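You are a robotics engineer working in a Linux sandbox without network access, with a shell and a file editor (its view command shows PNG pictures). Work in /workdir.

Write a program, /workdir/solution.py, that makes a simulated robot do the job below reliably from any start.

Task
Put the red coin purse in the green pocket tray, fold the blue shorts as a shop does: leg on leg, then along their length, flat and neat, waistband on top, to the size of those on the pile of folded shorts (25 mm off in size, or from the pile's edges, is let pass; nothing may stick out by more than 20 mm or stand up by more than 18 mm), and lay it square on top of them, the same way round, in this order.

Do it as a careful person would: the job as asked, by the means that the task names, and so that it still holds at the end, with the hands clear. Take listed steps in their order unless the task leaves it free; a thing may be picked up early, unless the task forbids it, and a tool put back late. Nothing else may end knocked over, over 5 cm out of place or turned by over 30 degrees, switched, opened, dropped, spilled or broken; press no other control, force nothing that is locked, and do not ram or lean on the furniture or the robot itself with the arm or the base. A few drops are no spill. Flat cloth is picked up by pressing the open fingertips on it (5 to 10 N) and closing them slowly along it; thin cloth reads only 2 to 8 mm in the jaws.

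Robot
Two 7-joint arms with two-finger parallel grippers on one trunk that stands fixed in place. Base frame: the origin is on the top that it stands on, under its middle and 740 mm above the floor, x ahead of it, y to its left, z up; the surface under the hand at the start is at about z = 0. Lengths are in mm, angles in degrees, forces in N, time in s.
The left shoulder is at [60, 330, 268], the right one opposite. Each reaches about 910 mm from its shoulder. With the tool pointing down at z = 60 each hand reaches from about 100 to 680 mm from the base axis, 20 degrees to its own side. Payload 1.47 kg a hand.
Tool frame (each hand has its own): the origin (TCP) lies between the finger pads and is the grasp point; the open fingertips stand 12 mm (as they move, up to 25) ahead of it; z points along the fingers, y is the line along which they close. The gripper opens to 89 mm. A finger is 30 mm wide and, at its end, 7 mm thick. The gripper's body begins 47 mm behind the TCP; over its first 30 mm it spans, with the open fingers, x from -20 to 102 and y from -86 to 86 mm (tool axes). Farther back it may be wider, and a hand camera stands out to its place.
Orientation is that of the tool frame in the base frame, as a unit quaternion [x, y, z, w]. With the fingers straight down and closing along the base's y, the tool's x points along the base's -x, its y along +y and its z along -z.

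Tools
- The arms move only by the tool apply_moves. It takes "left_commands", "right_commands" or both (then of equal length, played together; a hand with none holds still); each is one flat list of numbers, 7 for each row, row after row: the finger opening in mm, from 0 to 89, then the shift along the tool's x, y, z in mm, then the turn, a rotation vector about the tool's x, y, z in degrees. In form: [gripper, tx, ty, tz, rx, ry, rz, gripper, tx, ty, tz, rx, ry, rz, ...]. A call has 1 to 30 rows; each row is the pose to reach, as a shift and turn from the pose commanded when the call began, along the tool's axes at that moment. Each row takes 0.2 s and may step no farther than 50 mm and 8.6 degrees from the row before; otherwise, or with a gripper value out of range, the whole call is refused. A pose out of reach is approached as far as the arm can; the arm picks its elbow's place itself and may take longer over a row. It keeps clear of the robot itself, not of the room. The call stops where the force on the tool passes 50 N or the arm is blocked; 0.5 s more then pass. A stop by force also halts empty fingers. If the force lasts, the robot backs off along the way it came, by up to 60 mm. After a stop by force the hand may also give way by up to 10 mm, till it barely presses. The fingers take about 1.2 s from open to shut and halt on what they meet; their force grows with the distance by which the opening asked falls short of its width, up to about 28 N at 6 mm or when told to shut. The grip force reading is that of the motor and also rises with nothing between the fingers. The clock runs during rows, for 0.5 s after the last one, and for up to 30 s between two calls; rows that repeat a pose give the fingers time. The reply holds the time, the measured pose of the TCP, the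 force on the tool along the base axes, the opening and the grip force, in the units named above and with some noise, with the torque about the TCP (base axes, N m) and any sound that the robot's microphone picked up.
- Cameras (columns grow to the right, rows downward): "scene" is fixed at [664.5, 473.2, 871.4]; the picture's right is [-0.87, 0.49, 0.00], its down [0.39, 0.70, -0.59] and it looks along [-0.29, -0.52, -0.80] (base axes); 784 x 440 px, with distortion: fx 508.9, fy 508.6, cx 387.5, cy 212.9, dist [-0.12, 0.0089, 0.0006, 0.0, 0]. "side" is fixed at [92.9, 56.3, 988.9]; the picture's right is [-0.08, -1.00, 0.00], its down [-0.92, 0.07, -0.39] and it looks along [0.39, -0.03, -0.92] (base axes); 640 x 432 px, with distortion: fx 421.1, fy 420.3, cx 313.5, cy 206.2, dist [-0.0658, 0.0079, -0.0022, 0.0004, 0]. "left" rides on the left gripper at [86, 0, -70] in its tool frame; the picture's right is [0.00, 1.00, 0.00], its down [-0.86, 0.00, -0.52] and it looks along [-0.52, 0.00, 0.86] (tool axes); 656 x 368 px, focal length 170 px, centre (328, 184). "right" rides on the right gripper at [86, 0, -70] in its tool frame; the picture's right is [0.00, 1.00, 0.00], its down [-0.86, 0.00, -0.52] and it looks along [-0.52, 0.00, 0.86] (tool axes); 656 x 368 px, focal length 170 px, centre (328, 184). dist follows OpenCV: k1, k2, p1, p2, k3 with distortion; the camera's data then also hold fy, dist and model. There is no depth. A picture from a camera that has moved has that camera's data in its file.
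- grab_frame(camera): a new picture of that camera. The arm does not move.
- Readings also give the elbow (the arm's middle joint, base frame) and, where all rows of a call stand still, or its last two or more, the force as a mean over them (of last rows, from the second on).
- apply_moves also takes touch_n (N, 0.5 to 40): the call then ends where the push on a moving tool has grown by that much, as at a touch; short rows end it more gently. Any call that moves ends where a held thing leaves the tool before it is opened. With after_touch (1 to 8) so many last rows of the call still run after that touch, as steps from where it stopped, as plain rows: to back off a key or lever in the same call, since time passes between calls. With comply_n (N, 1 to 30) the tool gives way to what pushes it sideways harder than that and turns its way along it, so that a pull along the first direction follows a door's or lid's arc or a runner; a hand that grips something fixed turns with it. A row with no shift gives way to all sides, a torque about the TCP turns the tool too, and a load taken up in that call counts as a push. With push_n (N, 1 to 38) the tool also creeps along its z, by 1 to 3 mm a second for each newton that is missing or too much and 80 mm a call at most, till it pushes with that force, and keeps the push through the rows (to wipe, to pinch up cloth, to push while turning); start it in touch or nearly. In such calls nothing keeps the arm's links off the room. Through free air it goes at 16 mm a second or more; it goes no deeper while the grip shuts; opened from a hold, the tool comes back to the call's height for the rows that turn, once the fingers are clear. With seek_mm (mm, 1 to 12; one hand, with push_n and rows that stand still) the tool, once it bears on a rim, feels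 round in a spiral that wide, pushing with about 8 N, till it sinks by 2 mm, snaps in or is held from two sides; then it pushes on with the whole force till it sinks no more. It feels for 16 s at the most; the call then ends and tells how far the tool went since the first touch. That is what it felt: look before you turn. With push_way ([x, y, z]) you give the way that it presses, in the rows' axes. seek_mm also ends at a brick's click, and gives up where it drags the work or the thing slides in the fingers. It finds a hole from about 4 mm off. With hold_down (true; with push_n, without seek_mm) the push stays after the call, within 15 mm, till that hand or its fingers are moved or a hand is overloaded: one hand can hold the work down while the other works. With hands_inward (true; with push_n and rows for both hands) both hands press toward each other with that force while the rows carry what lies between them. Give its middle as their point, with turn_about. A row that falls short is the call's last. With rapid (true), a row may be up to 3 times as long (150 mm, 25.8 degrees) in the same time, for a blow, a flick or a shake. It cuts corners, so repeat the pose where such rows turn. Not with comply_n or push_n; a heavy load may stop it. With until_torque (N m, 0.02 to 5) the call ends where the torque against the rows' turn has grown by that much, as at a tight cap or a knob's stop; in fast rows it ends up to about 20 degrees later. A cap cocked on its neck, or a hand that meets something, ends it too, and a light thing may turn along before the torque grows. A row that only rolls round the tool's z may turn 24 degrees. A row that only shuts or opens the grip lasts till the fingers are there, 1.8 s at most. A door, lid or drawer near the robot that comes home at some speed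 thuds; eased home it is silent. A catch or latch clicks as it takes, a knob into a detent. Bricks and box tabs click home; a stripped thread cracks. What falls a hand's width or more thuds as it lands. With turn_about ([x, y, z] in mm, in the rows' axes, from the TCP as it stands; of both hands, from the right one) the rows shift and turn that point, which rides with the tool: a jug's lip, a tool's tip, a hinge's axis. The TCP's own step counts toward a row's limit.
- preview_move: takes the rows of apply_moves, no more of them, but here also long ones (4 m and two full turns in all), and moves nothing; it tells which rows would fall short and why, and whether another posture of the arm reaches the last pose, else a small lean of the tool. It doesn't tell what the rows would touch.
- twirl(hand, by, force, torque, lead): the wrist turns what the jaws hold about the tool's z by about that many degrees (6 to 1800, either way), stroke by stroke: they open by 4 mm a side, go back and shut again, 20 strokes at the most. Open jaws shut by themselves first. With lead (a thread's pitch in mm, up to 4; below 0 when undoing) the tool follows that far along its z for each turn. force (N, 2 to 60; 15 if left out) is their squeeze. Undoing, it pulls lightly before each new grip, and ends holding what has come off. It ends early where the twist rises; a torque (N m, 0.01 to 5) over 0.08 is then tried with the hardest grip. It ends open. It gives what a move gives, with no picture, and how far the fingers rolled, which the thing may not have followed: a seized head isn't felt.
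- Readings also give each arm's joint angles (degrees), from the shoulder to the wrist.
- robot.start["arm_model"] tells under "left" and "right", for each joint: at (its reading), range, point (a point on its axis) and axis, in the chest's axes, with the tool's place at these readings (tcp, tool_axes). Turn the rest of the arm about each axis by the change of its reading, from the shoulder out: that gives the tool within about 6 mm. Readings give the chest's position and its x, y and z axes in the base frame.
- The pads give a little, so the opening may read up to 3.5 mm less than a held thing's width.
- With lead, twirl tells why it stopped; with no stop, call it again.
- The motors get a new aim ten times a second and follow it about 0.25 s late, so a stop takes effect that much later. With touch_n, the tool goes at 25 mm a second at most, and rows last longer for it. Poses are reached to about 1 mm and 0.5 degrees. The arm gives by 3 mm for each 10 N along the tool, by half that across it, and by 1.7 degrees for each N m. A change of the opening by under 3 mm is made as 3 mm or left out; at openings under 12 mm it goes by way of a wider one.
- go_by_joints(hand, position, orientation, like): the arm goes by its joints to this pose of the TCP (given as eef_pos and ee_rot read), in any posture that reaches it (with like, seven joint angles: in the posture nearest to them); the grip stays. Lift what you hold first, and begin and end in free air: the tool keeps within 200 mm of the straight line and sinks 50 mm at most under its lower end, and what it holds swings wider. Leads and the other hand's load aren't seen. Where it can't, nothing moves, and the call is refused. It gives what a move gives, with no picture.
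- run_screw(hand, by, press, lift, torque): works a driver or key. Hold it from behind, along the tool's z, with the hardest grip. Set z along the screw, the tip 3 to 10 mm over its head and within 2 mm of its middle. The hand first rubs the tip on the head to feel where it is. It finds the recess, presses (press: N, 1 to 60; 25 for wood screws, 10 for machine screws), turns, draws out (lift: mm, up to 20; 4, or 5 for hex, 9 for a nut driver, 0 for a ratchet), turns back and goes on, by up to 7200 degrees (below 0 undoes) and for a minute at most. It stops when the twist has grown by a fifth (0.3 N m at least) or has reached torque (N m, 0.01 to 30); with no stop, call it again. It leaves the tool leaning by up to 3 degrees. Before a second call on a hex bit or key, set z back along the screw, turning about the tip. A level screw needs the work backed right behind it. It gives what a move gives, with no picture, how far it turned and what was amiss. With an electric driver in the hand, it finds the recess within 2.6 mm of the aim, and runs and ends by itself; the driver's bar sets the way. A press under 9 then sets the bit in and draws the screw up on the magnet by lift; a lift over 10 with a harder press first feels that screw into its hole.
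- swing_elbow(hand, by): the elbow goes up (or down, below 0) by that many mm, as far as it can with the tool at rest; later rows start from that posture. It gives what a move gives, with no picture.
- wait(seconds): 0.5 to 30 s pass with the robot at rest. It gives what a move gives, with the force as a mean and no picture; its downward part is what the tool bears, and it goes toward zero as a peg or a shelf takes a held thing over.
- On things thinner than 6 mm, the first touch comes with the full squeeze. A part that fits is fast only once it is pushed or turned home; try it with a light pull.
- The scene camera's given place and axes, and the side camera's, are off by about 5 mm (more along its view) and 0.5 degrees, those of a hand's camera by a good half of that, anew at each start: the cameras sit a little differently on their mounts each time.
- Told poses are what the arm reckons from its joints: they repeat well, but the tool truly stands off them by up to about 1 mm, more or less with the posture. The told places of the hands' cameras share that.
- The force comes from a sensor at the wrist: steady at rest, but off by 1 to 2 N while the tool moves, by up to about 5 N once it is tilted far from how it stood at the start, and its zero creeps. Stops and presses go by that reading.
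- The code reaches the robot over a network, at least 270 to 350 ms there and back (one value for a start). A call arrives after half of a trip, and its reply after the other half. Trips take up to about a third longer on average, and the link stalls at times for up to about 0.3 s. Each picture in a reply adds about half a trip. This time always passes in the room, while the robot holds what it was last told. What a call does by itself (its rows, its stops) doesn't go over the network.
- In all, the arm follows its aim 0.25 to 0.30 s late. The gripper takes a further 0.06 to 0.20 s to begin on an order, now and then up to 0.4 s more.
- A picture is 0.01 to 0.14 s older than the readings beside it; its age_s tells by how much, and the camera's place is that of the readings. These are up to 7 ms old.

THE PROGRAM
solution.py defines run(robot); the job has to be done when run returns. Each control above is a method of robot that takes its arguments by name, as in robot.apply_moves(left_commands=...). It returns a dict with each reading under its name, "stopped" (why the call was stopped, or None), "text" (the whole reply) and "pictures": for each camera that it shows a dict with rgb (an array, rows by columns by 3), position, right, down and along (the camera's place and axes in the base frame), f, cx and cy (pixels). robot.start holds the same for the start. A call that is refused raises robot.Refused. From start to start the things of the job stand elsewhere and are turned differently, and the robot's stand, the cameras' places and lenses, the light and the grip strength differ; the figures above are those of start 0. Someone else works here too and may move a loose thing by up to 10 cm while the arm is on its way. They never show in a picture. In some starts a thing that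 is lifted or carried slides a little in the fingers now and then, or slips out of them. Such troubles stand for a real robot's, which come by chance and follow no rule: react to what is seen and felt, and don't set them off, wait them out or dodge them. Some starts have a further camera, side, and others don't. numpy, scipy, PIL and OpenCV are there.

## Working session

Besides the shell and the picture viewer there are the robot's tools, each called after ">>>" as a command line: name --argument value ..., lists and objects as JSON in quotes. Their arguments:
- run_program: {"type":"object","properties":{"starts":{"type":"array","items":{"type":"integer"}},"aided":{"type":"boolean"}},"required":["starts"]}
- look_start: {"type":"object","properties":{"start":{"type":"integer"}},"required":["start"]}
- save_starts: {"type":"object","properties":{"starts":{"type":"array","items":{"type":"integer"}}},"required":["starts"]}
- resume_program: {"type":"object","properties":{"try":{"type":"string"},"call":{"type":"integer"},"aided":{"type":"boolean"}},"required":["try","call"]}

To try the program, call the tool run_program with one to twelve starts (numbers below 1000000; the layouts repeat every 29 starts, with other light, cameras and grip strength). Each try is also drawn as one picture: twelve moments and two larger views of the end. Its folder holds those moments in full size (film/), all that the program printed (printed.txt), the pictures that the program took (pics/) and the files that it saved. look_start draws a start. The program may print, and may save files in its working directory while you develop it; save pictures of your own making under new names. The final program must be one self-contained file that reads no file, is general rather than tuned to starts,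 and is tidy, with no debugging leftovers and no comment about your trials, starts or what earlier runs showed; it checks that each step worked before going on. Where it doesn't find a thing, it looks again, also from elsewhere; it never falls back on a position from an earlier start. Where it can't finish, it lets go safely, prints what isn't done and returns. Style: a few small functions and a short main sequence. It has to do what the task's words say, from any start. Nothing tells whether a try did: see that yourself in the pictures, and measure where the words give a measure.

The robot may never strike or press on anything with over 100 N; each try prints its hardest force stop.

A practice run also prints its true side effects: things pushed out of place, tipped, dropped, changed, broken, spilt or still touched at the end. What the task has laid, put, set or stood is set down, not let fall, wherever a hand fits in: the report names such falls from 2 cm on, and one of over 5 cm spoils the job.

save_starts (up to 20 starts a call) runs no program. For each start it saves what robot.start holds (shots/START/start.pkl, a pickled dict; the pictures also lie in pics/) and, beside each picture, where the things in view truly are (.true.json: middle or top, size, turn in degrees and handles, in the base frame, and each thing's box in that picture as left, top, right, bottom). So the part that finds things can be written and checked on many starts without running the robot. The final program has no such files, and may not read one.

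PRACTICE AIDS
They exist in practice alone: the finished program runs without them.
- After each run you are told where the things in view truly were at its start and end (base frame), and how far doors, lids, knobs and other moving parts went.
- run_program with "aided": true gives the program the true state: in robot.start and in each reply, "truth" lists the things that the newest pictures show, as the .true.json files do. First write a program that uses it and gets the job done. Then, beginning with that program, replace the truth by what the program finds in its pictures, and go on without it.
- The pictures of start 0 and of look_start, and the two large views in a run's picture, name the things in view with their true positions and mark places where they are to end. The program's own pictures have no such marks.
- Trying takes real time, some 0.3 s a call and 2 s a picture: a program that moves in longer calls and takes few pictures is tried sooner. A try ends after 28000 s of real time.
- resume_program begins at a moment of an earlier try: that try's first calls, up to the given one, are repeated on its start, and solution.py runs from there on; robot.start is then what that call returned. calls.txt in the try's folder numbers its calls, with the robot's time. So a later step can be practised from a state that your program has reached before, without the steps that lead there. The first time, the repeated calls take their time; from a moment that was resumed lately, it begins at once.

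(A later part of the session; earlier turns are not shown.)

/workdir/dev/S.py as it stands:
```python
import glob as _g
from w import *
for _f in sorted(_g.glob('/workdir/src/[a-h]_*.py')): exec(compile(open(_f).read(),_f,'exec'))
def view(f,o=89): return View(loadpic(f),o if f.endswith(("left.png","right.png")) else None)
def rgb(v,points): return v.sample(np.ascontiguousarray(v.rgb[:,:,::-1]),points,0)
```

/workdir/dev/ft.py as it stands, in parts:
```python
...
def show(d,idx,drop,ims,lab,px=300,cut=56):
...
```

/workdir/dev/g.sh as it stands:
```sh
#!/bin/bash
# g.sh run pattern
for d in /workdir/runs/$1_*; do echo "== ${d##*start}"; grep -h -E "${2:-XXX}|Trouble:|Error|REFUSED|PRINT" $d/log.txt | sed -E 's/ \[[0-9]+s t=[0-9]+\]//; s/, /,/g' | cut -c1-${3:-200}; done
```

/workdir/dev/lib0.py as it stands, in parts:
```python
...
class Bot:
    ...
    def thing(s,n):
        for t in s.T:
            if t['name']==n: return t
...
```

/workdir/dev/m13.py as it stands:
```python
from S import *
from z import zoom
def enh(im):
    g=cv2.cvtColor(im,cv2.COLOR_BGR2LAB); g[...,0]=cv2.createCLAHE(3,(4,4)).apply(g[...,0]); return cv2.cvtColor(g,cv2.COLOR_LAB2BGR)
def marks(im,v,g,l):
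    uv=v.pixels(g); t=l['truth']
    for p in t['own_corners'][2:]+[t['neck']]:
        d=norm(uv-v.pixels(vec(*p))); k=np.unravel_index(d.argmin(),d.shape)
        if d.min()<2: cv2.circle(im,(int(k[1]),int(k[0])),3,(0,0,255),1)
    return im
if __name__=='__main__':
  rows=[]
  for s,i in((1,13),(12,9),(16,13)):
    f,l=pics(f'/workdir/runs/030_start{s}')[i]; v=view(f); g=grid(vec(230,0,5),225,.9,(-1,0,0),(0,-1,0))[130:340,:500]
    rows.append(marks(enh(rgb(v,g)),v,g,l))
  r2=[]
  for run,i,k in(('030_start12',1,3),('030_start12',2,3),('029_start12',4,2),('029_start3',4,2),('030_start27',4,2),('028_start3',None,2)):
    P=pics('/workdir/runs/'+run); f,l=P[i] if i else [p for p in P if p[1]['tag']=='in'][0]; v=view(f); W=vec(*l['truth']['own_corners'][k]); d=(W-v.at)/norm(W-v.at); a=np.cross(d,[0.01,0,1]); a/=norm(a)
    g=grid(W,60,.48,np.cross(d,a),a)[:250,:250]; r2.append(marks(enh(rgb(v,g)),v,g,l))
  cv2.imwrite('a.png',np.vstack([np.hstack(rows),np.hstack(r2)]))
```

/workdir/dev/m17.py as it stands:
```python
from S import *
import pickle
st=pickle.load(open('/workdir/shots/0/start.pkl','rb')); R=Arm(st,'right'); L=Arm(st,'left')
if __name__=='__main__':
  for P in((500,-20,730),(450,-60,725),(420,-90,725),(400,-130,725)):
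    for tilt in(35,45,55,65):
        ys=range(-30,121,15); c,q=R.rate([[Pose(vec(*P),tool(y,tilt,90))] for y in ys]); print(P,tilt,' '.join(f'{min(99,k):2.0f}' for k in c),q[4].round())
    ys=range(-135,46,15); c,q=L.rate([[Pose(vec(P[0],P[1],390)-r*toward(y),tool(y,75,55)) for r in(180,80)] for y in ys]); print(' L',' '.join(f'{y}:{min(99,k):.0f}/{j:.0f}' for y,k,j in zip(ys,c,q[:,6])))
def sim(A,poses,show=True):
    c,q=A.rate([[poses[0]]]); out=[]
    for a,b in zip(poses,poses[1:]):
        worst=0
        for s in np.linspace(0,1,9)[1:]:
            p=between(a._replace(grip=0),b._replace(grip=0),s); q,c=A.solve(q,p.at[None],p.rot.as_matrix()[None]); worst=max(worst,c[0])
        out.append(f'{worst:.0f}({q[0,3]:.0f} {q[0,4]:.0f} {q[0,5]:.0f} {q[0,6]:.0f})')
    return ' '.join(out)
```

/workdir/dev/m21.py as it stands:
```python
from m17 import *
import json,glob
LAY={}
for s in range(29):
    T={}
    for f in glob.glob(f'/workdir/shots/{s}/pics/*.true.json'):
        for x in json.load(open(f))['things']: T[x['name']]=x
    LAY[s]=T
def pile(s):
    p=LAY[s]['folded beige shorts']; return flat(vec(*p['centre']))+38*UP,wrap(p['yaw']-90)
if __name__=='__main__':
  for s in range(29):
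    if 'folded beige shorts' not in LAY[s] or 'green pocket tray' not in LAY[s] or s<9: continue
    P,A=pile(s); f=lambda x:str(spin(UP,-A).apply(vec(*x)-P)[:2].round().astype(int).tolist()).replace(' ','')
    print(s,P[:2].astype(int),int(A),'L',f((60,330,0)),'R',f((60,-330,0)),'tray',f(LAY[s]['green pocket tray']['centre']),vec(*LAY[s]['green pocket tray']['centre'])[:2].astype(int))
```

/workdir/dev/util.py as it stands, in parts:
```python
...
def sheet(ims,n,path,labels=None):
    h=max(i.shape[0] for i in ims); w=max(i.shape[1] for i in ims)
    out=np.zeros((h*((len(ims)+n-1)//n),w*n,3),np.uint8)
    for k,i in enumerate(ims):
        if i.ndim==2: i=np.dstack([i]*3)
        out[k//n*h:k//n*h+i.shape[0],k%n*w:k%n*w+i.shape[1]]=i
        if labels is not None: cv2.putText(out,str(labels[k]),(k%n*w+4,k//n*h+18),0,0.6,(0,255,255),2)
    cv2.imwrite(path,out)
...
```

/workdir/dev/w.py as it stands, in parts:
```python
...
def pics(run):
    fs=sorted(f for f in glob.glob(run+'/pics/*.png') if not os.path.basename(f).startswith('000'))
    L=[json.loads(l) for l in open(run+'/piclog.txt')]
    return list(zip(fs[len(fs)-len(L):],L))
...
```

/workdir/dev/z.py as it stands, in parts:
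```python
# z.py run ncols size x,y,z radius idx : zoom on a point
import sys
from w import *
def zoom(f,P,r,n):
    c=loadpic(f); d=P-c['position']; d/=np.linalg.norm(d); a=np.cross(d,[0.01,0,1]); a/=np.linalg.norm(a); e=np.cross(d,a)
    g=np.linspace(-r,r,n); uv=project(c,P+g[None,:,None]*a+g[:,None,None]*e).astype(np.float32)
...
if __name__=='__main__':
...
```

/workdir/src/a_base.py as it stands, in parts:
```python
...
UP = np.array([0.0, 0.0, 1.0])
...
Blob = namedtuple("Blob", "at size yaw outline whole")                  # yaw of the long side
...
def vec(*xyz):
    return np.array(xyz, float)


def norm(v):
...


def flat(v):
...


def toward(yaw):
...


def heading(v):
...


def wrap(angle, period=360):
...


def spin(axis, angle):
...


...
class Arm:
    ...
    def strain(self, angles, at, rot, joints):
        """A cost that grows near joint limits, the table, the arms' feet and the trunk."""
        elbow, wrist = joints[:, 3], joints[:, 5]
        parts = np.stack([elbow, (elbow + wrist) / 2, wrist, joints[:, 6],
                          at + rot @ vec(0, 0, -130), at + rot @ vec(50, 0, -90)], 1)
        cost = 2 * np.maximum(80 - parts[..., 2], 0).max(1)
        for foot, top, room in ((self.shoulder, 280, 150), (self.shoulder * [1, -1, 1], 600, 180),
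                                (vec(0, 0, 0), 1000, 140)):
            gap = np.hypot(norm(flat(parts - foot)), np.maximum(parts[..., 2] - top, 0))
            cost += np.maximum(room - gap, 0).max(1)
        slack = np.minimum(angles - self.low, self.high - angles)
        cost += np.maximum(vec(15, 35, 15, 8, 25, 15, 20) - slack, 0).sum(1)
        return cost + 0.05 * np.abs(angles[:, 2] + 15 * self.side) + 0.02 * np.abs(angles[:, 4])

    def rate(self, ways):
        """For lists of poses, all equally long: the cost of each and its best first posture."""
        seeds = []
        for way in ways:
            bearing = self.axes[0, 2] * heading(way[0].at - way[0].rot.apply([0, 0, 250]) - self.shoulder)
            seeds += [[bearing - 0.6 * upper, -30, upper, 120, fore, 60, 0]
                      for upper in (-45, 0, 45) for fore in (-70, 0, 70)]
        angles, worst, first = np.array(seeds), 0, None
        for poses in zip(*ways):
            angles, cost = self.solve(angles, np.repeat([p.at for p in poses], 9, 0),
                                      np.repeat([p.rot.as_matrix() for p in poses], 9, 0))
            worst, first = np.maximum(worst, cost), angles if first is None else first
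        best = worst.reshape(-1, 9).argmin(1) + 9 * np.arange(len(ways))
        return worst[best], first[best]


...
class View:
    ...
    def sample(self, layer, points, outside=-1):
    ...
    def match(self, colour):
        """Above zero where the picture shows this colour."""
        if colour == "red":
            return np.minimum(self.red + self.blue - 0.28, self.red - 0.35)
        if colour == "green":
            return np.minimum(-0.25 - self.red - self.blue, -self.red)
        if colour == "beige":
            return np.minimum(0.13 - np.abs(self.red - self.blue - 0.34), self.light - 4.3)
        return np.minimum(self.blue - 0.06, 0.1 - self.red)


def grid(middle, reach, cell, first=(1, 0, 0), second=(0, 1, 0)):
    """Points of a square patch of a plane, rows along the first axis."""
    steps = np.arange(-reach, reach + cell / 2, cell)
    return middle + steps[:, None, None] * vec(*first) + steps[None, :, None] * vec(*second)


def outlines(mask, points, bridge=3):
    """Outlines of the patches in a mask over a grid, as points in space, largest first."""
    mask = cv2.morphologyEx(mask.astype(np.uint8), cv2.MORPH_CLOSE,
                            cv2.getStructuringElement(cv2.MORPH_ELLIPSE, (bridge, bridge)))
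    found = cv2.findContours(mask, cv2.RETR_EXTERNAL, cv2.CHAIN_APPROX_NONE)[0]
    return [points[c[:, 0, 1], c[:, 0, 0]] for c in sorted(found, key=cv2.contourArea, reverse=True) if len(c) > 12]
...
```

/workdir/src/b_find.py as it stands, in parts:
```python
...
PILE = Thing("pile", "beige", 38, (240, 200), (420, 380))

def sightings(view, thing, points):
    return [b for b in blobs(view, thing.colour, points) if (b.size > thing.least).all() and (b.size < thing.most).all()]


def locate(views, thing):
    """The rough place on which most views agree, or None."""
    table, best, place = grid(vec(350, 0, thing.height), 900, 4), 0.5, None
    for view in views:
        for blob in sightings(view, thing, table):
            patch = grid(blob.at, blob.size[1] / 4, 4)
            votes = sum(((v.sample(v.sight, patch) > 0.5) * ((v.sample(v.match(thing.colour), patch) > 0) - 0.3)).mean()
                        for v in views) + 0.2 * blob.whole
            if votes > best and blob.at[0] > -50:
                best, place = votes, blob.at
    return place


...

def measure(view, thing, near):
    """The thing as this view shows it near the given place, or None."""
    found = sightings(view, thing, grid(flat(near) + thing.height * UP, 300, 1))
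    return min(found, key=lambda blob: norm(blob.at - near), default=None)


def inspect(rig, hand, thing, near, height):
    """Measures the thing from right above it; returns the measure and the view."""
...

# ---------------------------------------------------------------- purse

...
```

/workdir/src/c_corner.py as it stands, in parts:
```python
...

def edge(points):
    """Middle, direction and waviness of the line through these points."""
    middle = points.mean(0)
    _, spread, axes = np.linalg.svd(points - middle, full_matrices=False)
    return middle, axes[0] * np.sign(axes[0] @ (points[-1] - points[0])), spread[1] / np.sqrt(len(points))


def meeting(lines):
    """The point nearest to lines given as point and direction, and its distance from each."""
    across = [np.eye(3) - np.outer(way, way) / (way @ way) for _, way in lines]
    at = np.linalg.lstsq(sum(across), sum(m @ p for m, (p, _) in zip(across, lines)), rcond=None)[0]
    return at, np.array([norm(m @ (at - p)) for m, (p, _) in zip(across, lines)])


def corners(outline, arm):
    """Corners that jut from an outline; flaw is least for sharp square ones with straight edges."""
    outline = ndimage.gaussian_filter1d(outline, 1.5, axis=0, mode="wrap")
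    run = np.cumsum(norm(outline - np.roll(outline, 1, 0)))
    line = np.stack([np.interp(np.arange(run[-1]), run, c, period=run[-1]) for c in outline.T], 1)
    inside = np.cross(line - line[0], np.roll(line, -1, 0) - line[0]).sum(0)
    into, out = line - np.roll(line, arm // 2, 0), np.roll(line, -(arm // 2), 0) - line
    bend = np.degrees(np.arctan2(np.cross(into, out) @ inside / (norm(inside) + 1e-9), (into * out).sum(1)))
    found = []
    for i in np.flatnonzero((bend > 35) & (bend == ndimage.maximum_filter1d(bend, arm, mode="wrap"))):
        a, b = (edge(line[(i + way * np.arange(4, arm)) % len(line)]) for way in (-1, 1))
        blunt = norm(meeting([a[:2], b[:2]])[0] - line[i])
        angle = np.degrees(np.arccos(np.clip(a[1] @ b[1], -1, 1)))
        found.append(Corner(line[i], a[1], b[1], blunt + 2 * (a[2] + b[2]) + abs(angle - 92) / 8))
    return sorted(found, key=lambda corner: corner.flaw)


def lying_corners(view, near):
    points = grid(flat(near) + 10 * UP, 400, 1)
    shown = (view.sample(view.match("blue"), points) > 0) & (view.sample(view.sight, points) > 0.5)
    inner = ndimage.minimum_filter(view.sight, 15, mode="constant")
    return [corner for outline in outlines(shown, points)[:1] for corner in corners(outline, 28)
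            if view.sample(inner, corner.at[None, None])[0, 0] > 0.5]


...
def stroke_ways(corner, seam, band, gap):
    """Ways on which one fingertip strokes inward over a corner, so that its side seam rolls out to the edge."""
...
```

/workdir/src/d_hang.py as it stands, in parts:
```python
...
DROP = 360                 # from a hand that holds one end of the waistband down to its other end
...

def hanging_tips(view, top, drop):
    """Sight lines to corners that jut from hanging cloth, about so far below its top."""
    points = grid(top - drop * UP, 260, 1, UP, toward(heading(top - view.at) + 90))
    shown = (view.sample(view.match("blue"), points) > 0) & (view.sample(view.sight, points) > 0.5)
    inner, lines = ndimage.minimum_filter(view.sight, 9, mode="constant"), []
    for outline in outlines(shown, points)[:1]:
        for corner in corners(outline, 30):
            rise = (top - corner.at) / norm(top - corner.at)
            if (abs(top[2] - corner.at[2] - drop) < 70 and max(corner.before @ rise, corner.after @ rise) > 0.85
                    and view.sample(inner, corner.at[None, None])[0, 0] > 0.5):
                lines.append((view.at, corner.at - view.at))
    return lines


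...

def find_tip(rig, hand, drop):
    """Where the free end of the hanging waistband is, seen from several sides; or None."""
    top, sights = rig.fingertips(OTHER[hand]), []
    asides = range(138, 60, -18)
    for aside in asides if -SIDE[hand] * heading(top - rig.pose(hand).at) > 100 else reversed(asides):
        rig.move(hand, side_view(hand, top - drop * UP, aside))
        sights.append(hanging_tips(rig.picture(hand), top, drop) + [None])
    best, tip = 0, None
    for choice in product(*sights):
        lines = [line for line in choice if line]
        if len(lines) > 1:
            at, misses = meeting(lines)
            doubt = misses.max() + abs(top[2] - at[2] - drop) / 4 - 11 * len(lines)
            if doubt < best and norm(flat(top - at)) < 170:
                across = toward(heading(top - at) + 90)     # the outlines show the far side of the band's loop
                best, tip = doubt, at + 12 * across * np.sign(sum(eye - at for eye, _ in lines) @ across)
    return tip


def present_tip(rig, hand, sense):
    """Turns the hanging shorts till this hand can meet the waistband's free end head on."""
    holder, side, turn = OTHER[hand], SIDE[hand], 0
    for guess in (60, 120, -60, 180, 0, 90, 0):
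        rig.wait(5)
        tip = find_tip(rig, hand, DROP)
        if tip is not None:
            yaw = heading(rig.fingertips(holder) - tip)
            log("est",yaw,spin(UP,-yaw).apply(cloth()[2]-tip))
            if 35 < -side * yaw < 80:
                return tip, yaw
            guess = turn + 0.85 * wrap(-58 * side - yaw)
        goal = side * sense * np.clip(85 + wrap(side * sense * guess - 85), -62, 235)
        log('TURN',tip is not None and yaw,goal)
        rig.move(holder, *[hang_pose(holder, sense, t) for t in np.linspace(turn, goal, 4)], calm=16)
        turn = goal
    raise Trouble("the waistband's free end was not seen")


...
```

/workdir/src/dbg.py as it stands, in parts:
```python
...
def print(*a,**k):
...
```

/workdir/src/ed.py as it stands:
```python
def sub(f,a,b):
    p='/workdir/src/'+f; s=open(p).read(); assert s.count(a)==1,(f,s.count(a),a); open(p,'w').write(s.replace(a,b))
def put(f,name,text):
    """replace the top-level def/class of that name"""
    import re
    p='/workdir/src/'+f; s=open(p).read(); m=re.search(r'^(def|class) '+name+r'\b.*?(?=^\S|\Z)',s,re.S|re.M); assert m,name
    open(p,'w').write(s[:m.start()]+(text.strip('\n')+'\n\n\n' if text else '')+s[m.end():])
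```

View /workdir/dev/a.png

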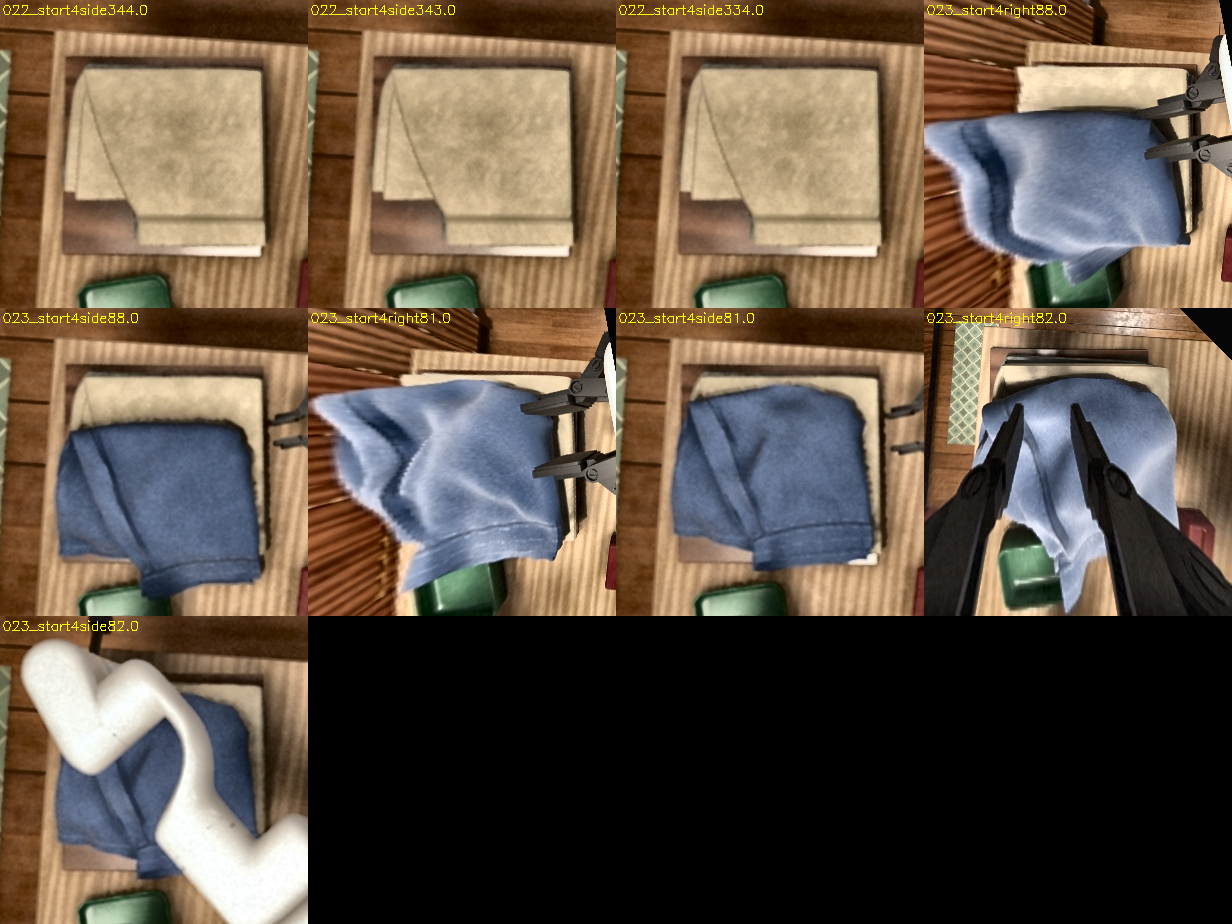

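```bash
cd /workdir; for r in 023 025 026; do echo $r; python3 - <<E
import json
print([ (l['cam'][0],l['truth'] and l['truth']['top_z']) for l in map(json.loads,open('runs/${r}_start4/piclog.txt'))])
E
done; cat dev/e23.py | head -30; cat > dev/p2.py <<'E'
from m21 import *
from m13 import enh,marks
ims=[]
for d,idx in(('023',(0,1)),('025',None),('026',None)):
    P=pics(f'/workdir/runs/{d}_start4')
    for i,(f,l) in enumerate(P):
        if idx and i not in idx or l['cam']=='side' or (not idx and l['cam']=='scene'): continue
        v=view(f); W=vec(*l['truth']['centre']); r=200;N=380
        e=(W-v.at)/norm(W-v.at); a=np.cross(e,[0.01,0,1]); a/=norm(a); g=grid(W,r,2*r/N,np.cross(e,a),a)[40:N-40,:N]
        ims.append(cv2.putText(enh(rgb(v,g)).copy(),d+l['cam']+str(l['truth'] and l['truth']['top_z']),(2,14),0,.45,(0,255,255),1))
sheet(ims[:9],3,'a.png')
E
cd dev; python3 p2.py
```

```text
023
[('r', 88.0), ('s', 88.0), ('s', 88.0), ('r', 81.0), ('s', 81.0), ('s', 81.0), ('r', 82.0), ('s', 82.0), ('s', 82.0)]
025
[('r', 68.0), ('r', 68.0), ('r', 68.0), ('s', 68.0), ('r', 69.0), ('s', 69.0), ('r', 69.0), ('s', 69.0), ('r', 69.0), ('s', 69.0), ('r', 69.0), ('s', 69.0)]
026
[('l', 82.0), ('s', 82.0), ('l', 96.0), ('s', 96.0), ('l', 96.0), ('s', 96.0), ('l', 96.0), ('s', 96.0), ('l', 95.0), ('s', 95.0), ('l', 95.0), ('s', 95.0)]
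def run(robot):
    b=Bot(robot)
    P=lambda x,y,z:O+u*x+v*y+UP*z
    def look(): b.pic('left'); b.pic('scene'); rel(b)
    b.do('left',eye(P(-270,230,170),P(-60,180,60)))
    R=tool(A+90,15); tip=R.apply([-15,0,24])
    b.do('right',[(P(-20,150,90)-tip,R,0),(P(-20,150,14)-tip,)]); look()
    b.do('right',[(P(-55,250,14)-tip,),(P(-55,250,120)-tip,)],step=10); look()
    R=tool(A+90,0); tip=R.apply([0,0,24])
    for f,t in((8,0),(25,4)):
        b.do('right',[(P(-135,172,90)-tip,R),(P(-135,172,20)-tip,)])
        b.do('right',[(P(-135,172,-20)-tip,)],step=5,touch_n=f)
        if t: b.wait(t)
        look()
        b.do('right',[(P(-135,172,120)-tip,)]); look()
```

View /workdir/dev/a.png

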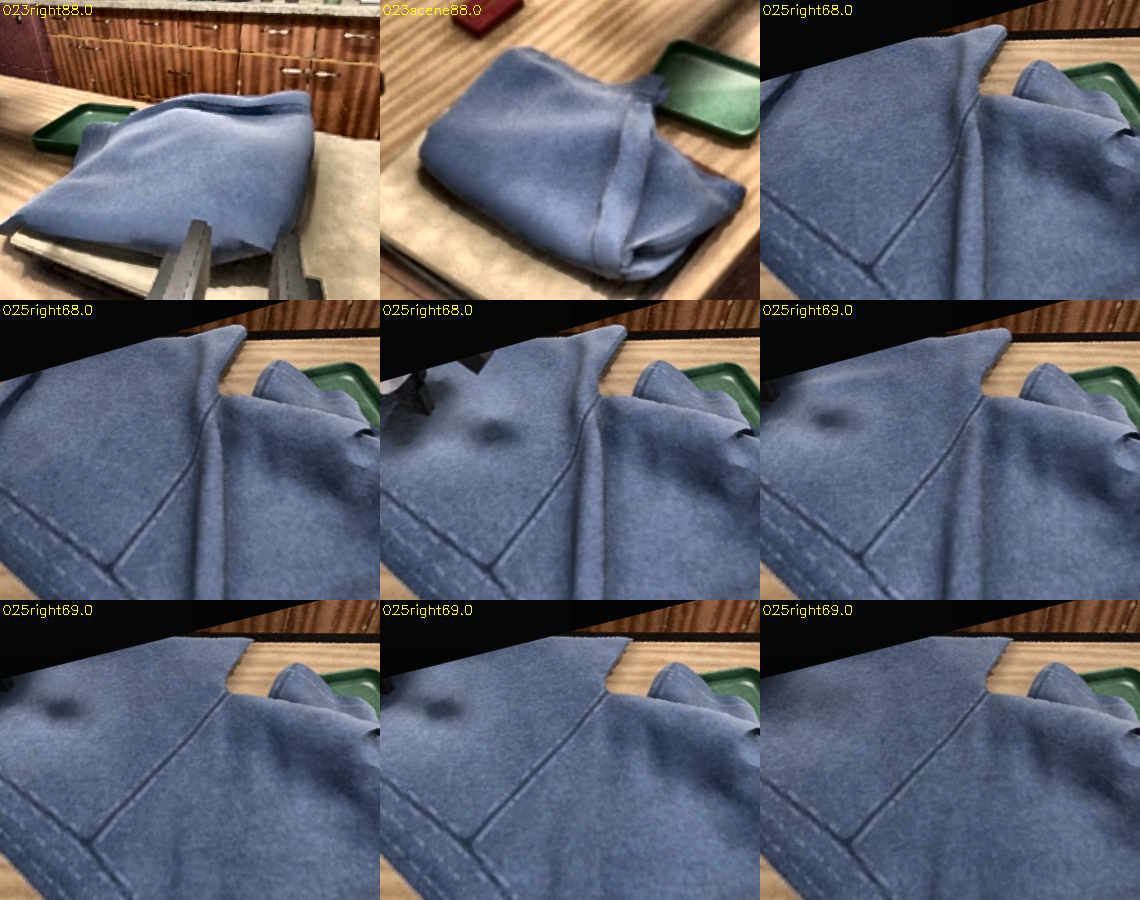

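```bash
cd /workdir/dev; cat > p1.py <<'E'
from m21 import *
PV=[]
for d in sorted(glob.glob('/workdir/runs/027_start*')):
    s=int(d.split('start')[1])
    P,A=pile(s%29) if s!=9 else (vec(545,-330,38),-45)
    vs=[(f,view(f)) for f,l in pics(d) if l['tag']=='look']
    f,v=min(vs,key=lambda x:norm(flat(x[1].at-P))); PV.append((s,v,P,A))
if __name__=='__main__':
  ims=[]
  for s,v,P,A in PV:
    if s not in(0,12,2,9,16,27): continue
    g=grid(P,200,2,-toward(A),-toward(A+90)); r=v.sample(v.red,g); b=v.sample(v.blue,g); r0=np.median(r[70:130,70:130]); b0=np.median(b[70:130,70:130]); print(s,r0,b0,np.median(r[60:140,185:]),np.median(b[60:140,185:]))
    ims+=[np.clip(128+(r-r0)*600,0,255).astype(np.uint8),np.clip(128-(b-b0)*600,0,255).astype(np.uint8)]
  sheet(ims,6,'a.png')
E
python3 p1.py
```

```text
0 0.17343539 -0.25129712 0.25385517 -0.34300384
12 0.13716355 -0.1925208 0.25438154 -0.2819082
16 0.16160767 -0.23083445 0.24216297 -0.3206263
2 0.09995742 -0.1886755 0.2086338 -0.26582295
27 0.106744684 -0.22673845 0.22099173 -0.31239825
9 0.106426716 -0.20845725 0.21642786 -0.27908108
```

View /workdir/dev/a.png

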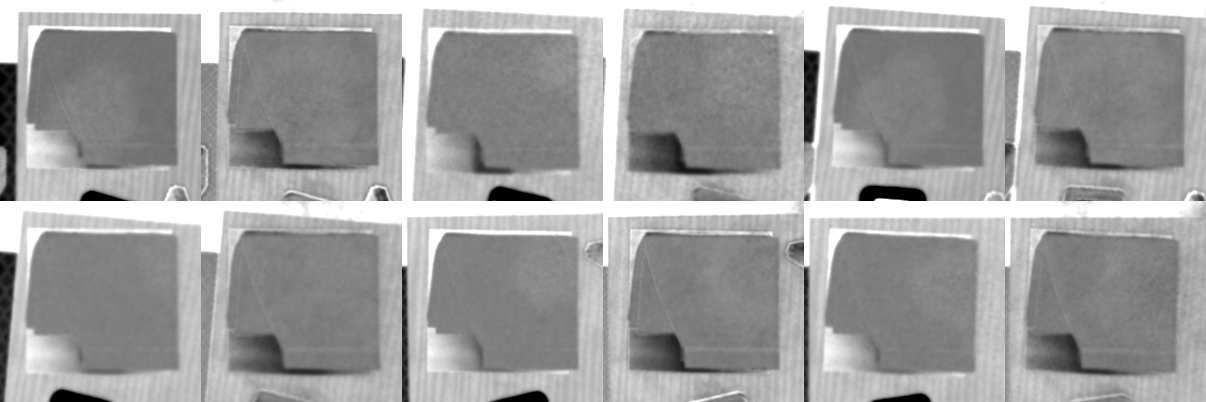

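```bash
cd /workdir/src; python3 - <<'E'
from ed import *
sub('a_base.py','''        return np.minimum(self.blue - 0.06, 0.1 - self.red)
''','''        return np.minimum(self.blue - 0.06, 0.1 - self.red)

    def like(self, place):
        """Above zero where the picture shows the colour that it has at this place."""
        red, blue = (layer - np.median(self.sample(layer, grid(place, 80, 4))) for layer in (self.red, self.blue))
        return 0.05 - cv2.GaussianBlur(np.hypot(red, 0.7 * blue), (0, 0), 0.8)

    def shows(self, match, points):
        return (self.sample(match, points) > 0) & (self.sample(self.sight, points) > 0.5)

    def covers(self, points, margin=4):
        inner = ndimage.minimum_filter(self.sight, 2 * margin + 1, mode="constant")
        return self.sample(inner, np.reshape(points, (1, -1, 3))).min() > 0.5
''')
put('a_base.py','blobs','''
def blobs(view, match, points):
    """Patches of one colour on a level grid, each with its smallest rectangle."""
    cell, found = norm(points[0, 1] - points[0, 0]), []
    for outline in outlines(view.shows(match, points), points, 2 * int(6 / cell) + 1):
        (x, y), size, yaw = cv2.minAreaRect(outline[:, :2].astype(np.float32))
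        if min(size) > 20:
            found.append(Blob(vec(x, y, outline[0, 2]), vec(max(size), min(size)), yaw + 90 * (size[0] < size[1]),
                              outline, view.covers(outline)))
    return found
''')
put('b_find.py','sightings','''
def sightings(view, thing, match, points):
    return [b for b in blobs(view, match, points) if (b.size > thing.least).all() and (b.size < thing.most).all()]
''')
sub('b_find.py','sightings(view, thing, table)','sightings(view, thing, view.match(thing.colour), table)')
put('b_find.py','measure','''
def measure(view, thing, near):
    """The thing as this view shows it near the given place, or None."""
    near = flat(near) + thing.height * UP
    match = view.like(near) if thing is PILE else view.match(thing.colour)
    return min(sightings(view, thing, match, grid(near, 300, 1)), key=lambda blob: norm(blob.at - near), default=None)
''')
sub('b_find.py','''# ---------------------------------------------------------------- purse''','''def edge(points):
    """Middle, direction and waviness of the line through these points."""
    middle = points.mean(0)
    _, spread, axes = np.linalg.svd(points - middle, full_matrices=False)
    return middle, axes[0] * np.sign(axes[0] @ (points[-1] - points[0])), spread[1] / np.sqrt(len(points))


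class Pile:
    """The pile's own frame: from its middle, x points away from the waistband, y to the left and z up from its top."""

    def __init__(self, blob):
        def hollow(yaw):      # the waist is narrower than the legs, which leaves one corner empty
            off = spin(UP, -yaw).apply(blob.outline - blob.at)
            return norm(off - off.min(0)).min()

        self.at, self.yaw = blob.at, max(wrap(blob.yaw + np.arange(0, 360, 90)), key=hollow)
        x, y, _ = self.local(blob.outline).T
        far, right = (x > x.max() - 20) & (np.abs(y) < 100), (y < y.min() + 20) & (np.abs(x) < 110)
        self.yaw += np.degrees(np.polyfit(x[right], y[right], 1)[0] - np.polyfit(y[far], x[far], 1)[0]) / 2
        off = self.local(blob.outline)
        self.at, self.size = self.place(*(off.max(0) + off.min(0)) / 2), np.ptp(off, axis=0)

    def place(self, x, y, z):
        return self.at + spin(UP, self.yaw).apply([x, y, z])

    def local(self, points):
        return spin(UP, -self.yaw).apply(points - self.at)


# ---------------------------------------------------------------- purse''')
put('c_corner.py','edge','')
put('c_corner.py','lying_corners','''
def cloth_outline(view, points):
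    """The outline of the shorts on a grid, in a list that is empty if they don't show."""
    return outlines(view.shows(view.match("blue"), points), points)[:1]


def lying_corners(view, near):
    return [corner for outline in cloth_outline(view, grid(flat(near) + 10 * UP, 400, 1))
            for corner in corners(outline, 28) if view.covers(corner.at, 7)]
''')
put('d_hang.py','hanging_tips','''
def hanging_tips(view, top):
    """Sight lines to corners that jut from hanging cloth where the waistband's free end can be."""
    lines = []
    for outline in cloth_outline(view, grid(top - DROP * UP, 260, 1, UP, toward(heading(top - view.at) + 90))):
        for corner in corners(outline, 30):
            rise = (top - corner.at) / norm(top - corner.at)
            if (abs(top[2] - corner.at[2] - DROP) < 70 and max(corner.before @ rise, corner.after @ rise) > 0.85
                    and view.covers(corner.at)):
                lines.append((view.at, corner.at - view.at))
    return lines
''')
s=open('d_hang.py').read().replace('find_tip(rig, hand, drop)','find_tip(rig, hand)').replace('find_tip(rig, hand, DROP)','find_tip(rig, hand)').replace(', top, drop)',', top)').replace('drop *','DROP *').replace('- drop)','- DROP)'); open('d_hang.py','w').write(s)
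E
cd ../dev; cat > p3.py <<'E'
from p1 import *
for s,v,P,A in PV:
  for d in (0,vec(40,-40,0)):
    b=measure(v,PILE,P+d); p=Pile(b); print(s,b.whole,round(p.yaw-A,1),spin(UP,-A).apply(p.at-P).round(),p.size.round(),end=' | ')
  print()
E
python3 p3.py; ./g.sh 064 "^(GRIP|BAND|TENT|WTOOL|REL|est|TURN)" 170
```

```text
0 True -91.9 [ 5. -5.  0.] [305. 271.   0.] | 0 True -91.7 [ 5. -5.  0.] [303. 270.   0.] | 
1 True -91.8 [ 2. -5.  0.] [305. 272.   0.] | 1 True -91.8 [ 2. -5.  0.] [305. 271.   0.] | 
12 True -92.3 [-1. -4.  0.] [310. 272.   0.] | 12 True -92.4 [-1. -4.  0.] [310. 272.   0.] | 
16 True -93.2 [  4. -12.   0.] [306. 270.   0.] | 16 True -93.1 [  4. -12.   0.] [305. 270.   0.] | 
17 True -92.7 [-2. -4.  0.] [305. 272.   0.] | 17 True -92.6 [-2. -4.  0.] [305. 272.   0.] | 
18 True -91.7 [ 4. -5.  0.] [300. 266.   0.] | 18 True -91.7 [ 4. -5.  0.] [299. 264.   0.] | 
2 True -91.8 [-0. -7.  0.] [308. 275.   0.] | 2 True -91.9 [-0. -7.  0.] [309. 275.   0.] | 
20 True -92.0 [-1. -9.  0.] [304. 269.   0.] | 20 True -92.0 [-1. -9.  0.] [305. 269.   0.] | 
27 False 268.0 [-1. -3.  0.] [305. 270.   0.] | 27 False 268.1 [-2. -3.  0.] [305. 270.   0.] | 
3 True -91.6 [ 2. -6.  0.] [306. 273.   0.] | 3 True -91.7 [ 2. -6.  0.] [306. 273.   0.] | 
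6 True -91.9 [-1. -3.  0.] [305. 269.   0.] | 6 True -91.9 [-1. -3.  0.] [305. 269.   0.] | 
9 True -93.7 [-3.  4.  0.] [306. 271.   0.] | 9 True -93.7 [-3.  4.  0.] [306. 271.   0.] | 
== 0
#15 hang REFUSED it found no way there; nothing moved right [516,-268,725] [-5,-18,8,77,6,66,28]
#16 hang REFUSED it found no way there; nothing moved right [486,-272,700] [-22,-29,16,89,20,65,19]
#17 hang REFUSED it found no way there; nothing moved right [536,-265,660] [-6,-24,9,95,8,54,26]
#18 hang REFUSED it found no way there; nothing moved right [486,-272,600] [-16,-39,13,115,21,49,17]
<run_path>.Trouble: the right arm found no way
== 1
#6 pick_corner REFUSED it found no way there; nothing moved right [164,-334,138] [4,-56,50,171,7,87,128]
#7 pick_corner REFUSED it found no way there; nothing moved right [163,-355,138] [-12,-59,-28,172,-7,87,-140]
#9 pick_corner REFUSED it found no way there; nothing moved right [164,-334,138] [4,-56,50,171,7,87,128]
#10 pick_corner REFUSED it found no way there; nothing moved right [163,-355,138] [-12,-59,-28,172,-7,87,-140]
<run_path>.Trouble: the right arm found no way
== 12
est -60.34 [-2,-15,-5]
GRIP [-24,-5,10] 3.6 CW2 188 CW3 192
BAND [223,14,0] -1 4.54 [[14,185,13],[-16,-175,16],[-1,0,2]]
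TENT [[-41,7,-178],[-32,-27,-188],[-15,-3,2]] 8.1
WTOOL [[-25,-4,-13],[-33,15,-35],[154,2,-69]] 7.2
REL [[-22,204,-436],[33,154,-522],[9,176,-46],[-14,186,-29],[-6,5,14]] tray [0,1,0]
== 16
est 9.93 [-8,-6,3]
TURN 9.93 40.86
est 62.92 [-4,14,-3]
GRIP [-34,2,-17] 3.5 CW2 195 CW3 191
BAND [205,-18,0] 1 -4.55 [[-2,-187,9],[-4,183,14],[-1,1,6]]
TENT [[-30,-54,-176],[-50,-27,-168],[-20,2,3]] 5.9
WTOOL [[-2,3,24],[-21,12,-46],[153,-2,-75]] 10.5
REL [[-41,258,-380],[48,218,-468],[16,156,-84],[-17,172,-22],[-5,0,19]] tray [0,0,0]
== 17
est -106.8 [18,31,-11]
TURN -106.8 41.48
est -95.04 [-7,-7,5]
TURN -95.04 62.0
est -66.01 [-5,-2,2]
GRIP [-21,0,-6] 4.0 CW2 192 CW3 183
BAND [215,-25,0] 5 8.03 [[2,202,6],[-5,-168,31],[-3,6,2]]
TENT [[-91,25,-173],[-65,-14,-164],[-13,-2,-12]] 7.9
WTOOL [[-38,-12,-53],[-24,15,-13],[142,1,-63]] 9.6
REL [[58,-2,-378],[70,238,-329],[9,192,-9],[-6,179,-53],[-5,14,7]] tray [5,-7,0]
== 19
est -77.09 [-17,39,10]
GRIP [-21,0,-9] 3.2 CW2 190 CW3 192
BAND [218,4,0] 7 4.78 [[-3,203,7],[-7,-166,7],[-3,9,2]]
TENT [[-46,-13,-187],[-34,-25,-157],[-19,3,-4]] 6.0
WTOOL [[-38,0,-33],[-4,6,-41],[148,-4,-71]] 6.4
REL [[-42,179,-419],[36,196,-507],[-1,189,-28],[-7,158,-21],[-4,10,17]] tray [0,0,0]
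== 2
est -125.25 [11,16,-8]
TURN -125.25 57.16
est -100.1 [-5,0,5]
TURN -100.1 62.0
est -96.35 [-2,-7,0]
TURN -96.35 62.0
est -98.08 [-3,-3,15]
TURN -98.08 -235.0
TURN False -0.0
est -146.59 [4,21,-10]
TURN -146.59 62.0
est -105.32 [14,20,-5]
TURN -105.32 -235.0
<run_path>.Trouble: the waistband's free end was not seen
== 20
est -81.45 [-23,36,24]
TURN -81.45 19.93
est -84.53 [-15,3,15]
TURN -84.53 42.48
est -60.42 [-6,9,16]
GRIP [-12,1,-17] 2.8 CW2 193 CW3 184
BAND [211,-12,0] 8 9.29 [[0,200,7],[-3,-163,19],[-2,9,2]]
TENT [[-45,6,-189],[-37,-26,-164],[-19,3,-1]] 8.0
<run_path>.Trouble: a hand could not reach its place
== 9
est -86.31 [-19,21,19]
TURN -86.31 24.06
est -70.19 [-15,23,25]
GRIP [-7,2,-20] 7.1 CW2 190 CW3 191
BAND [183,-4,0] 43 14.64 [[39,172,28],[1,-183,7],[5,-17,8]]
TENT [[-40,1,-165],[-54,-55,-182],[-17,-2,-22]] 8.1
WTOOL [[-17,0,-19],[-41,11,18],[128,4,-65]] 8.4
REL [[-9,186,-121],[-16,248,-401],[7,165,-41],[-9,182,-83],[-2,27,3]] tray [0,0,0]
```

```bash
cd /workdir/src; python3 - <<'E'
from ed import *
sub('b_find.py','return norm(off - off.min(0)).min()','return norm(off - [off[:, 0].min(), off[:, 1].max(), 0]).min()')
E
cd ../dev; python3 p3.py | cut -c1-50 | head -4; for s in 12 16 19; do python3 - <<E
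import json,numpy as np
o=[]
for l in map(json.loads,open('/workdir/runs/064_start$s/piclog.txt')):
    t=l['truth']
    if t:
        c=np.array(t['own_corners']); o.append(f"{l['tag'][:6]}:{np.linalg.norm(c[0]-c[3]):.0f}/{np.linalg.norm(c[1]-c[2]):.0f}")
print(*o)
E
done; python3 st.py '064_start1[269]' spread,hang 380 4
```

```text
0 True -0.2 [ 4. -3.  0.] [271. 303.   0.] | 0 Tru
1 True -0.7 [ 2. -3.  0.] [274. 304.   0.] | 1 Tru
12 True -0.0 [-3. -1.  0.] [276. 307.   0.] | 12 T
16 True -1.2 [  3. -10.   0.] [271. 303.   0.] | 1
look:139/104 look:139/104 pick_c:139/104 find_t:470/326 find_t:469/324 find_t:470/328 find_t:470/326 find_t:470/325 shut:470/312 spread:478/450 see_ba:313/344 tent:194/243 zip:203/303 hang:407/477
look:140/104 look:140/104 pick_c:140/104 find_t:459/317 find_t:458/312 find_t:458/314 find_t:458/312 find_t:458/314 find_t:465/321 find_t:465/318 find_t:465/321 find_t:466/316 find_t:465/322 shut:465/315 spread:475/436 see_ba:351/392 tent:283/353 zip:257/358 hang:369/390
look:140/104 look:140/104 pick_c:140/104 find_t:442/301 find_t:442/300 find_t:442/303 find_t:442/302 find_t:442/305 shut:445/293 spread:474/440 see_ba:316/423 tent:222/365 zip:232/358 hang:400/480
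```

View /workdir/dev/a.png

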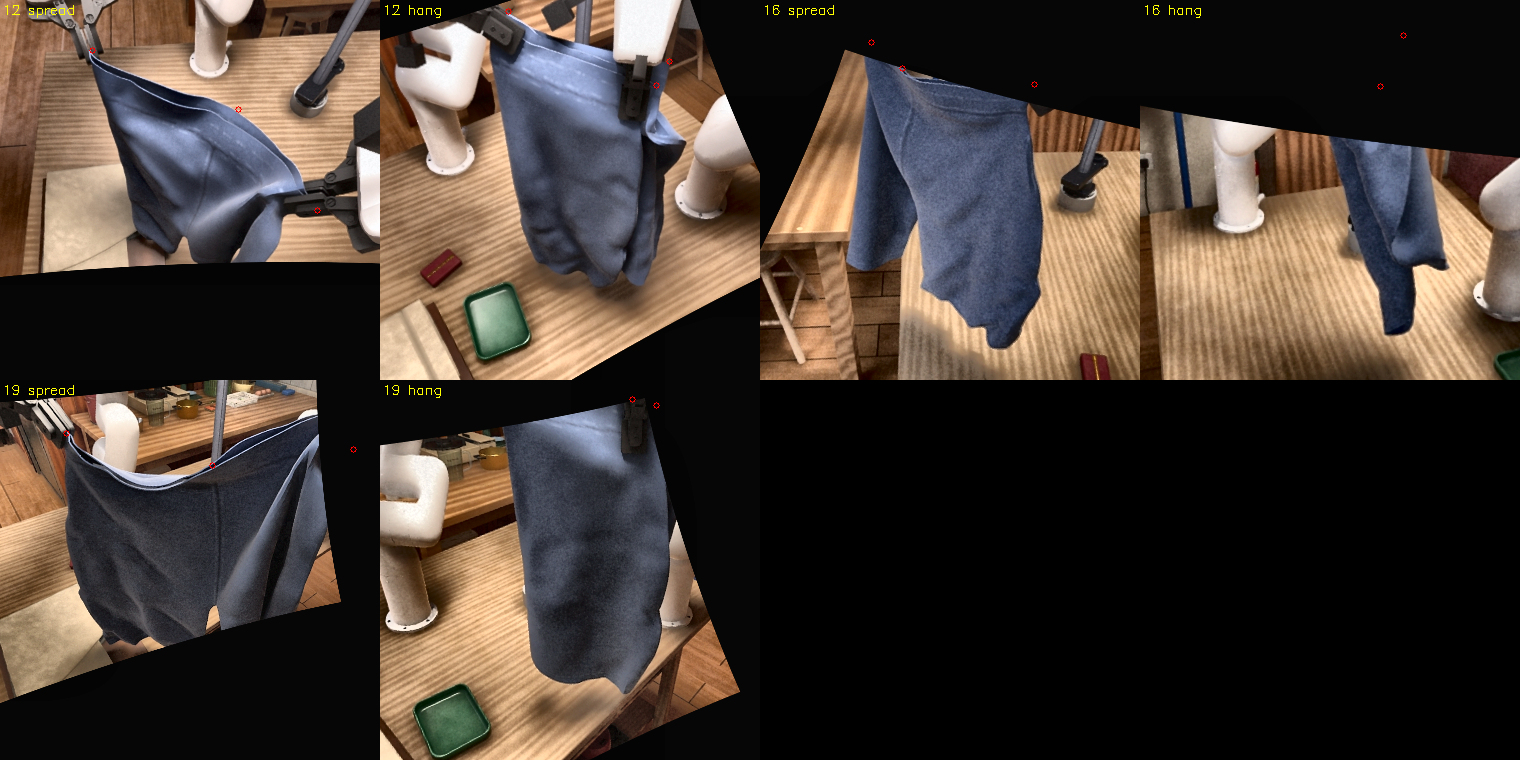

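```bash
cd /workdir/dev; cat m23.py | head -20; grep -E "pick_corner|pinch" ../runs/064_start0/log.txt | cut -c1-130 | head -5; grep -E "join_ends|pinch|take_middle|see_band|lay_band" ../runs/064_start20/log.txt | grep -v pic | cut -c1-200
```

```text
from m21 import *
def corner(s):
    c=np.array(LAY[s]['blue shorts']['own_corners']); return flat(c[3]),heading(c[2]-c[3]),np.sign(np.cross(c[2]-c[3],c[0]-c[3])[2])
if __name__=='__main__':
  _,a12,_=corner(12)
  for s in range(29):
    W,a,sg=corner(s); band=toward(-7+a-a12); seam=toward(-97+a-a12); out=[]
    for nm,A in(('R',R),('L',L)):
        if norm(flat(W-A.shoulder))>800: continue
        ways=[]; T=(55,45,30,15,0)
        for turn in(0,180):
          for tilt in T:
            r=tool(heading(seam),tilt,turn); P=[pinch_pose(W+15*seam+(b-18)*band+z*UP,r) for b,z in((-14,110),(-14,11),(50,5),(50,120))]; ways.append(P)
        c,q=A.rate(ways); out.append(nm+' '+' '.join('%2.0f'%min(k,99) for k in c))
    print(s,W[:2].astype(int),int(heading(seam)),int(sg),' | '.join(out))
#6 [11s t=14] pick_corner* R(576 -310 138) o=88.8 F(-0 0 0) q(14 17 10 131 86 -33 -49) 
#7   pic2 right pick_corner [[723,-214,1],[683,-90,1],[582,-116,5],[592,-266,2],[638,-146,1]] 115.0
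#8 [14s t=16] pick_corner R(575 -310 76) o=44.0 F(-0 0 0) q(13 27 10 136 66 -38 -27) 
#9 [27s t=21] pick_corner R(600 -256 37) o=44.0 F(-0 -1 0) q(20 38 10 124 72 -40 -29) 
#10 [35s t=23] pinch R(600 -256 30) o=44.0 F(-0 -0 2) q(20 39 10 124 70 -41 -27) stopped in row 4 (right hand): the force on the t
#10 [42s t=23] pinch R(240 -560 27) o=44.0 F(-1 -1 2) q(-70 -7 19 165 7 21 40) stopped in row 4 (right hand): the force on the tool changed by as much as was asked; the commanded 
#11 [56s t=26] pinch R(241 -561 28) o=2.4 F(1 0 6) q(-70 -7 19 165 6 21 40) 
#58 [374s t=116] lay_band L(561 160 539) o=2.8 F(-2 0 1) q(-8 -10 10 94 46 70 -64) R(560 -159 540) o=2.4 F(-0 -0 -1) q(-39 -12 36 94 52 74 112) 
#60 [415s t=123] lay_band L(230 167 35) o=2.8 F(1 0 1) q(14 -24 41 174 35 28 -88) R(231 -165 34) o=2.4 F(1 0 0) q(13 -24 42 174 34 29 91) 
#61 [430s t=126] lay_band L(233 188 130) o=40.0 F(-0 0 -0) q(16 -52 27 171 24 60 -90) R(232 -188 129) o=40.5 F(-0 0 -0) q(15 -52 28 171 25 60 90) 
#62 [434s t=129] see_band L(381 250 260) o=88.8 F(-2 0 2) q(-11 -51 14 159 38 52 -58) R(221 26 180) o=58.4 F(1 -1 -0) q(21 -19 46 140 8 52 66) 
#64 [437s t=131] take_middle R(231 -9 38) o=80.4 F(0 -0 -0) q(19 4 42 151 -6 26 57) 
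#65 [444s t=134] pinch R(231 -8 20) o=79.7 F(1 0 2) q(21 9 39 151 -15 23 64) stopped in row 7 (right hand): the force on the tool changed by as much as was asked; the commanded 
#66 [461s t=137] pinch R(232 -8 28) o=8.0 F(1 0 8) q(20 6 40 151 -11 24 61) 
#67 [476s t=141] join_ends R(507 -13 326) o=8.0 F(0 -1 -2) q(11 16 30 82 -8 84 40) 
#68 [487s t=144] join_ends L(367 -12 195) o=88.8 F(-3 2 4) q(-17 -96 102 149 59 19 46) 
#70 [504s t=149] join_ends L(490 -12 168) o=88.8 F(-3 2 4) q(-52 -69 93 130 -92 1 167) 
  File "solution.py", line 740, in join_ends
```

```bash
cd /workdir/src; python3 - <<'E'
from ed import *
sub('a_base.py','''        return cost + 0.05''','''        cost += np.clip(25 - angles[:, 5], 0, 40)     # a straight or back-bent wrist
        return cost + 0.05''')
sub('a_base.py','for fore in (-70, 0, 70)','for fore in (-90, 0, 90)')
E
cd ../dev; cat > t5.py <<'E'
from m23 import *
_,a12,_=corner(12)
opts=list(product((0, 22, -22), (44, 30, 15, 0, -15, -28)))
for s in range(29):
    W,a,sg=corner(s); band=toward(-7+a-a12); seam=toward(-97+a-a12); out=[]
    for nm,A in(('R',R),('L',L)):
        if norm(flat(W-A.shoulder))>800: continue
        ways,cs=stroke_ways(W,seam,band,44); c,q=A.rate(ways); i=np.argmin(c+cs); out.append(f'{nm} {opts[i]} {c[i]:.0f} {q[i].astype(int)[[1,3,4,5,6]]}')
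    print(s,W[:2].astype(int),int(heading(seam)),' | '.join(out))
E
python3 t5.py
```

```text
0 [ 592 -266] -23 R (0, 44) 4 [  7 135 -95  23 114] | L (0, 44) 4 [ 60  58 -70  38  69]
1 [ 208 -336] -82 R (-22, 44) 30 [-49 170   0  83 133] | L (0, 30) 71 [ 44  96 -58  30  33]
2 [ 237 -455] -80 R (0, -15) 1 [ -41  165    3   68 -149]
3 [ 325 -671] -77 R (0, 0) 1 [  0 134   0  46  20]
4 [ 324 -600] -78 R (0, 44) 5 [-24 165 -93  23 115]
5 [ 542 -229] -48 R (0, 44) 2 [  2 137 -66  46 123] | L (0, 30) 3 [ 52  78  50  34 -23]
6 [ 228 -547] -100 R (0, 0) 2 [-37 165   8  52  33]
7 [ 258 -581] -80 R (0, 0) 1 [-22 155   4  46  17]
8 [ 247 -432] -96 R (0, -28) 2 [ -35  163   13   73 -144] | L (-22, 44) 2 [ 49  71  55  38 -83]
9 [ 171 -597] -74 R (0, 0) 2 [-26 158   4  47  -3]
10 [ 282 -555] -88 R (0, 44) 8 [-54 176 -86  67 114]
11 [ 229 -598] -75 R (0, 0) 1 [-21 155   3  46   7]
12 [ 302 -475] -97 R (0, 44) 1 [-38 172 -43  57 122]
13 [ 349 -478] -82 R (0, 44) 2 [-34 171 -55  42 115]
14 [ 589 -246] -33 R (0, 44) 2 [  6 134 -81  31 116] | L (0, 30) 1 [ 56  56 -20  38  29]
15 [ 201 -637] -73 R (0, 0) 0 [-15 150   2  45   0]
16 [737 212] 13 L (0, 44) 4 [ 39  95 -86  34  91]
17 [ 169 -453] -74 R (0, -28) 6 [ -46  159  -21   84 -145] | L (-22, 30) 78 [ 60  59 -30  38   0]
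18 [ 575 -230] -43 R (0, 44) 2 [  6 133 -71  42 119] | L (0, 30) 2 [53 70 34 34 -9]
19 [ 203 -583] -102 R (0, 30) 7 [-61 175 -71  63  94]
20 [ 229 -552] -94 R (0, 0) 2 [-35 164   7  51  28]
21 [ 295 -606] -84 R (0, 44) 4 [-29 169 -89  26 113]
22 [ 238 -546] -96 R (0, 0) 2 [-35 164   8  51  32]
23 [ 602 -249] -30 R (0, 44) 2 [  7 132 -85  28 114] | L (0, 30) 1 [62 46 -7 43 26]
24 [ 206 -587] -79 R (0, 0) 2 [-27 158   4  48   7]
25 [ 331 -551] -72 R (0, 44) 5 [-34 172 -91  31 110]
26 [ 210 -494] -89 R (0, -15) 2 [ -39  163   -2   67 -148]
27 [  80 -483] -135 R (0, -28) 21 [ -49  167   -8   81 -141]
28 [ 314 -513] -82 R (0, 44) 6 [-44 176 -74  53 115]
```

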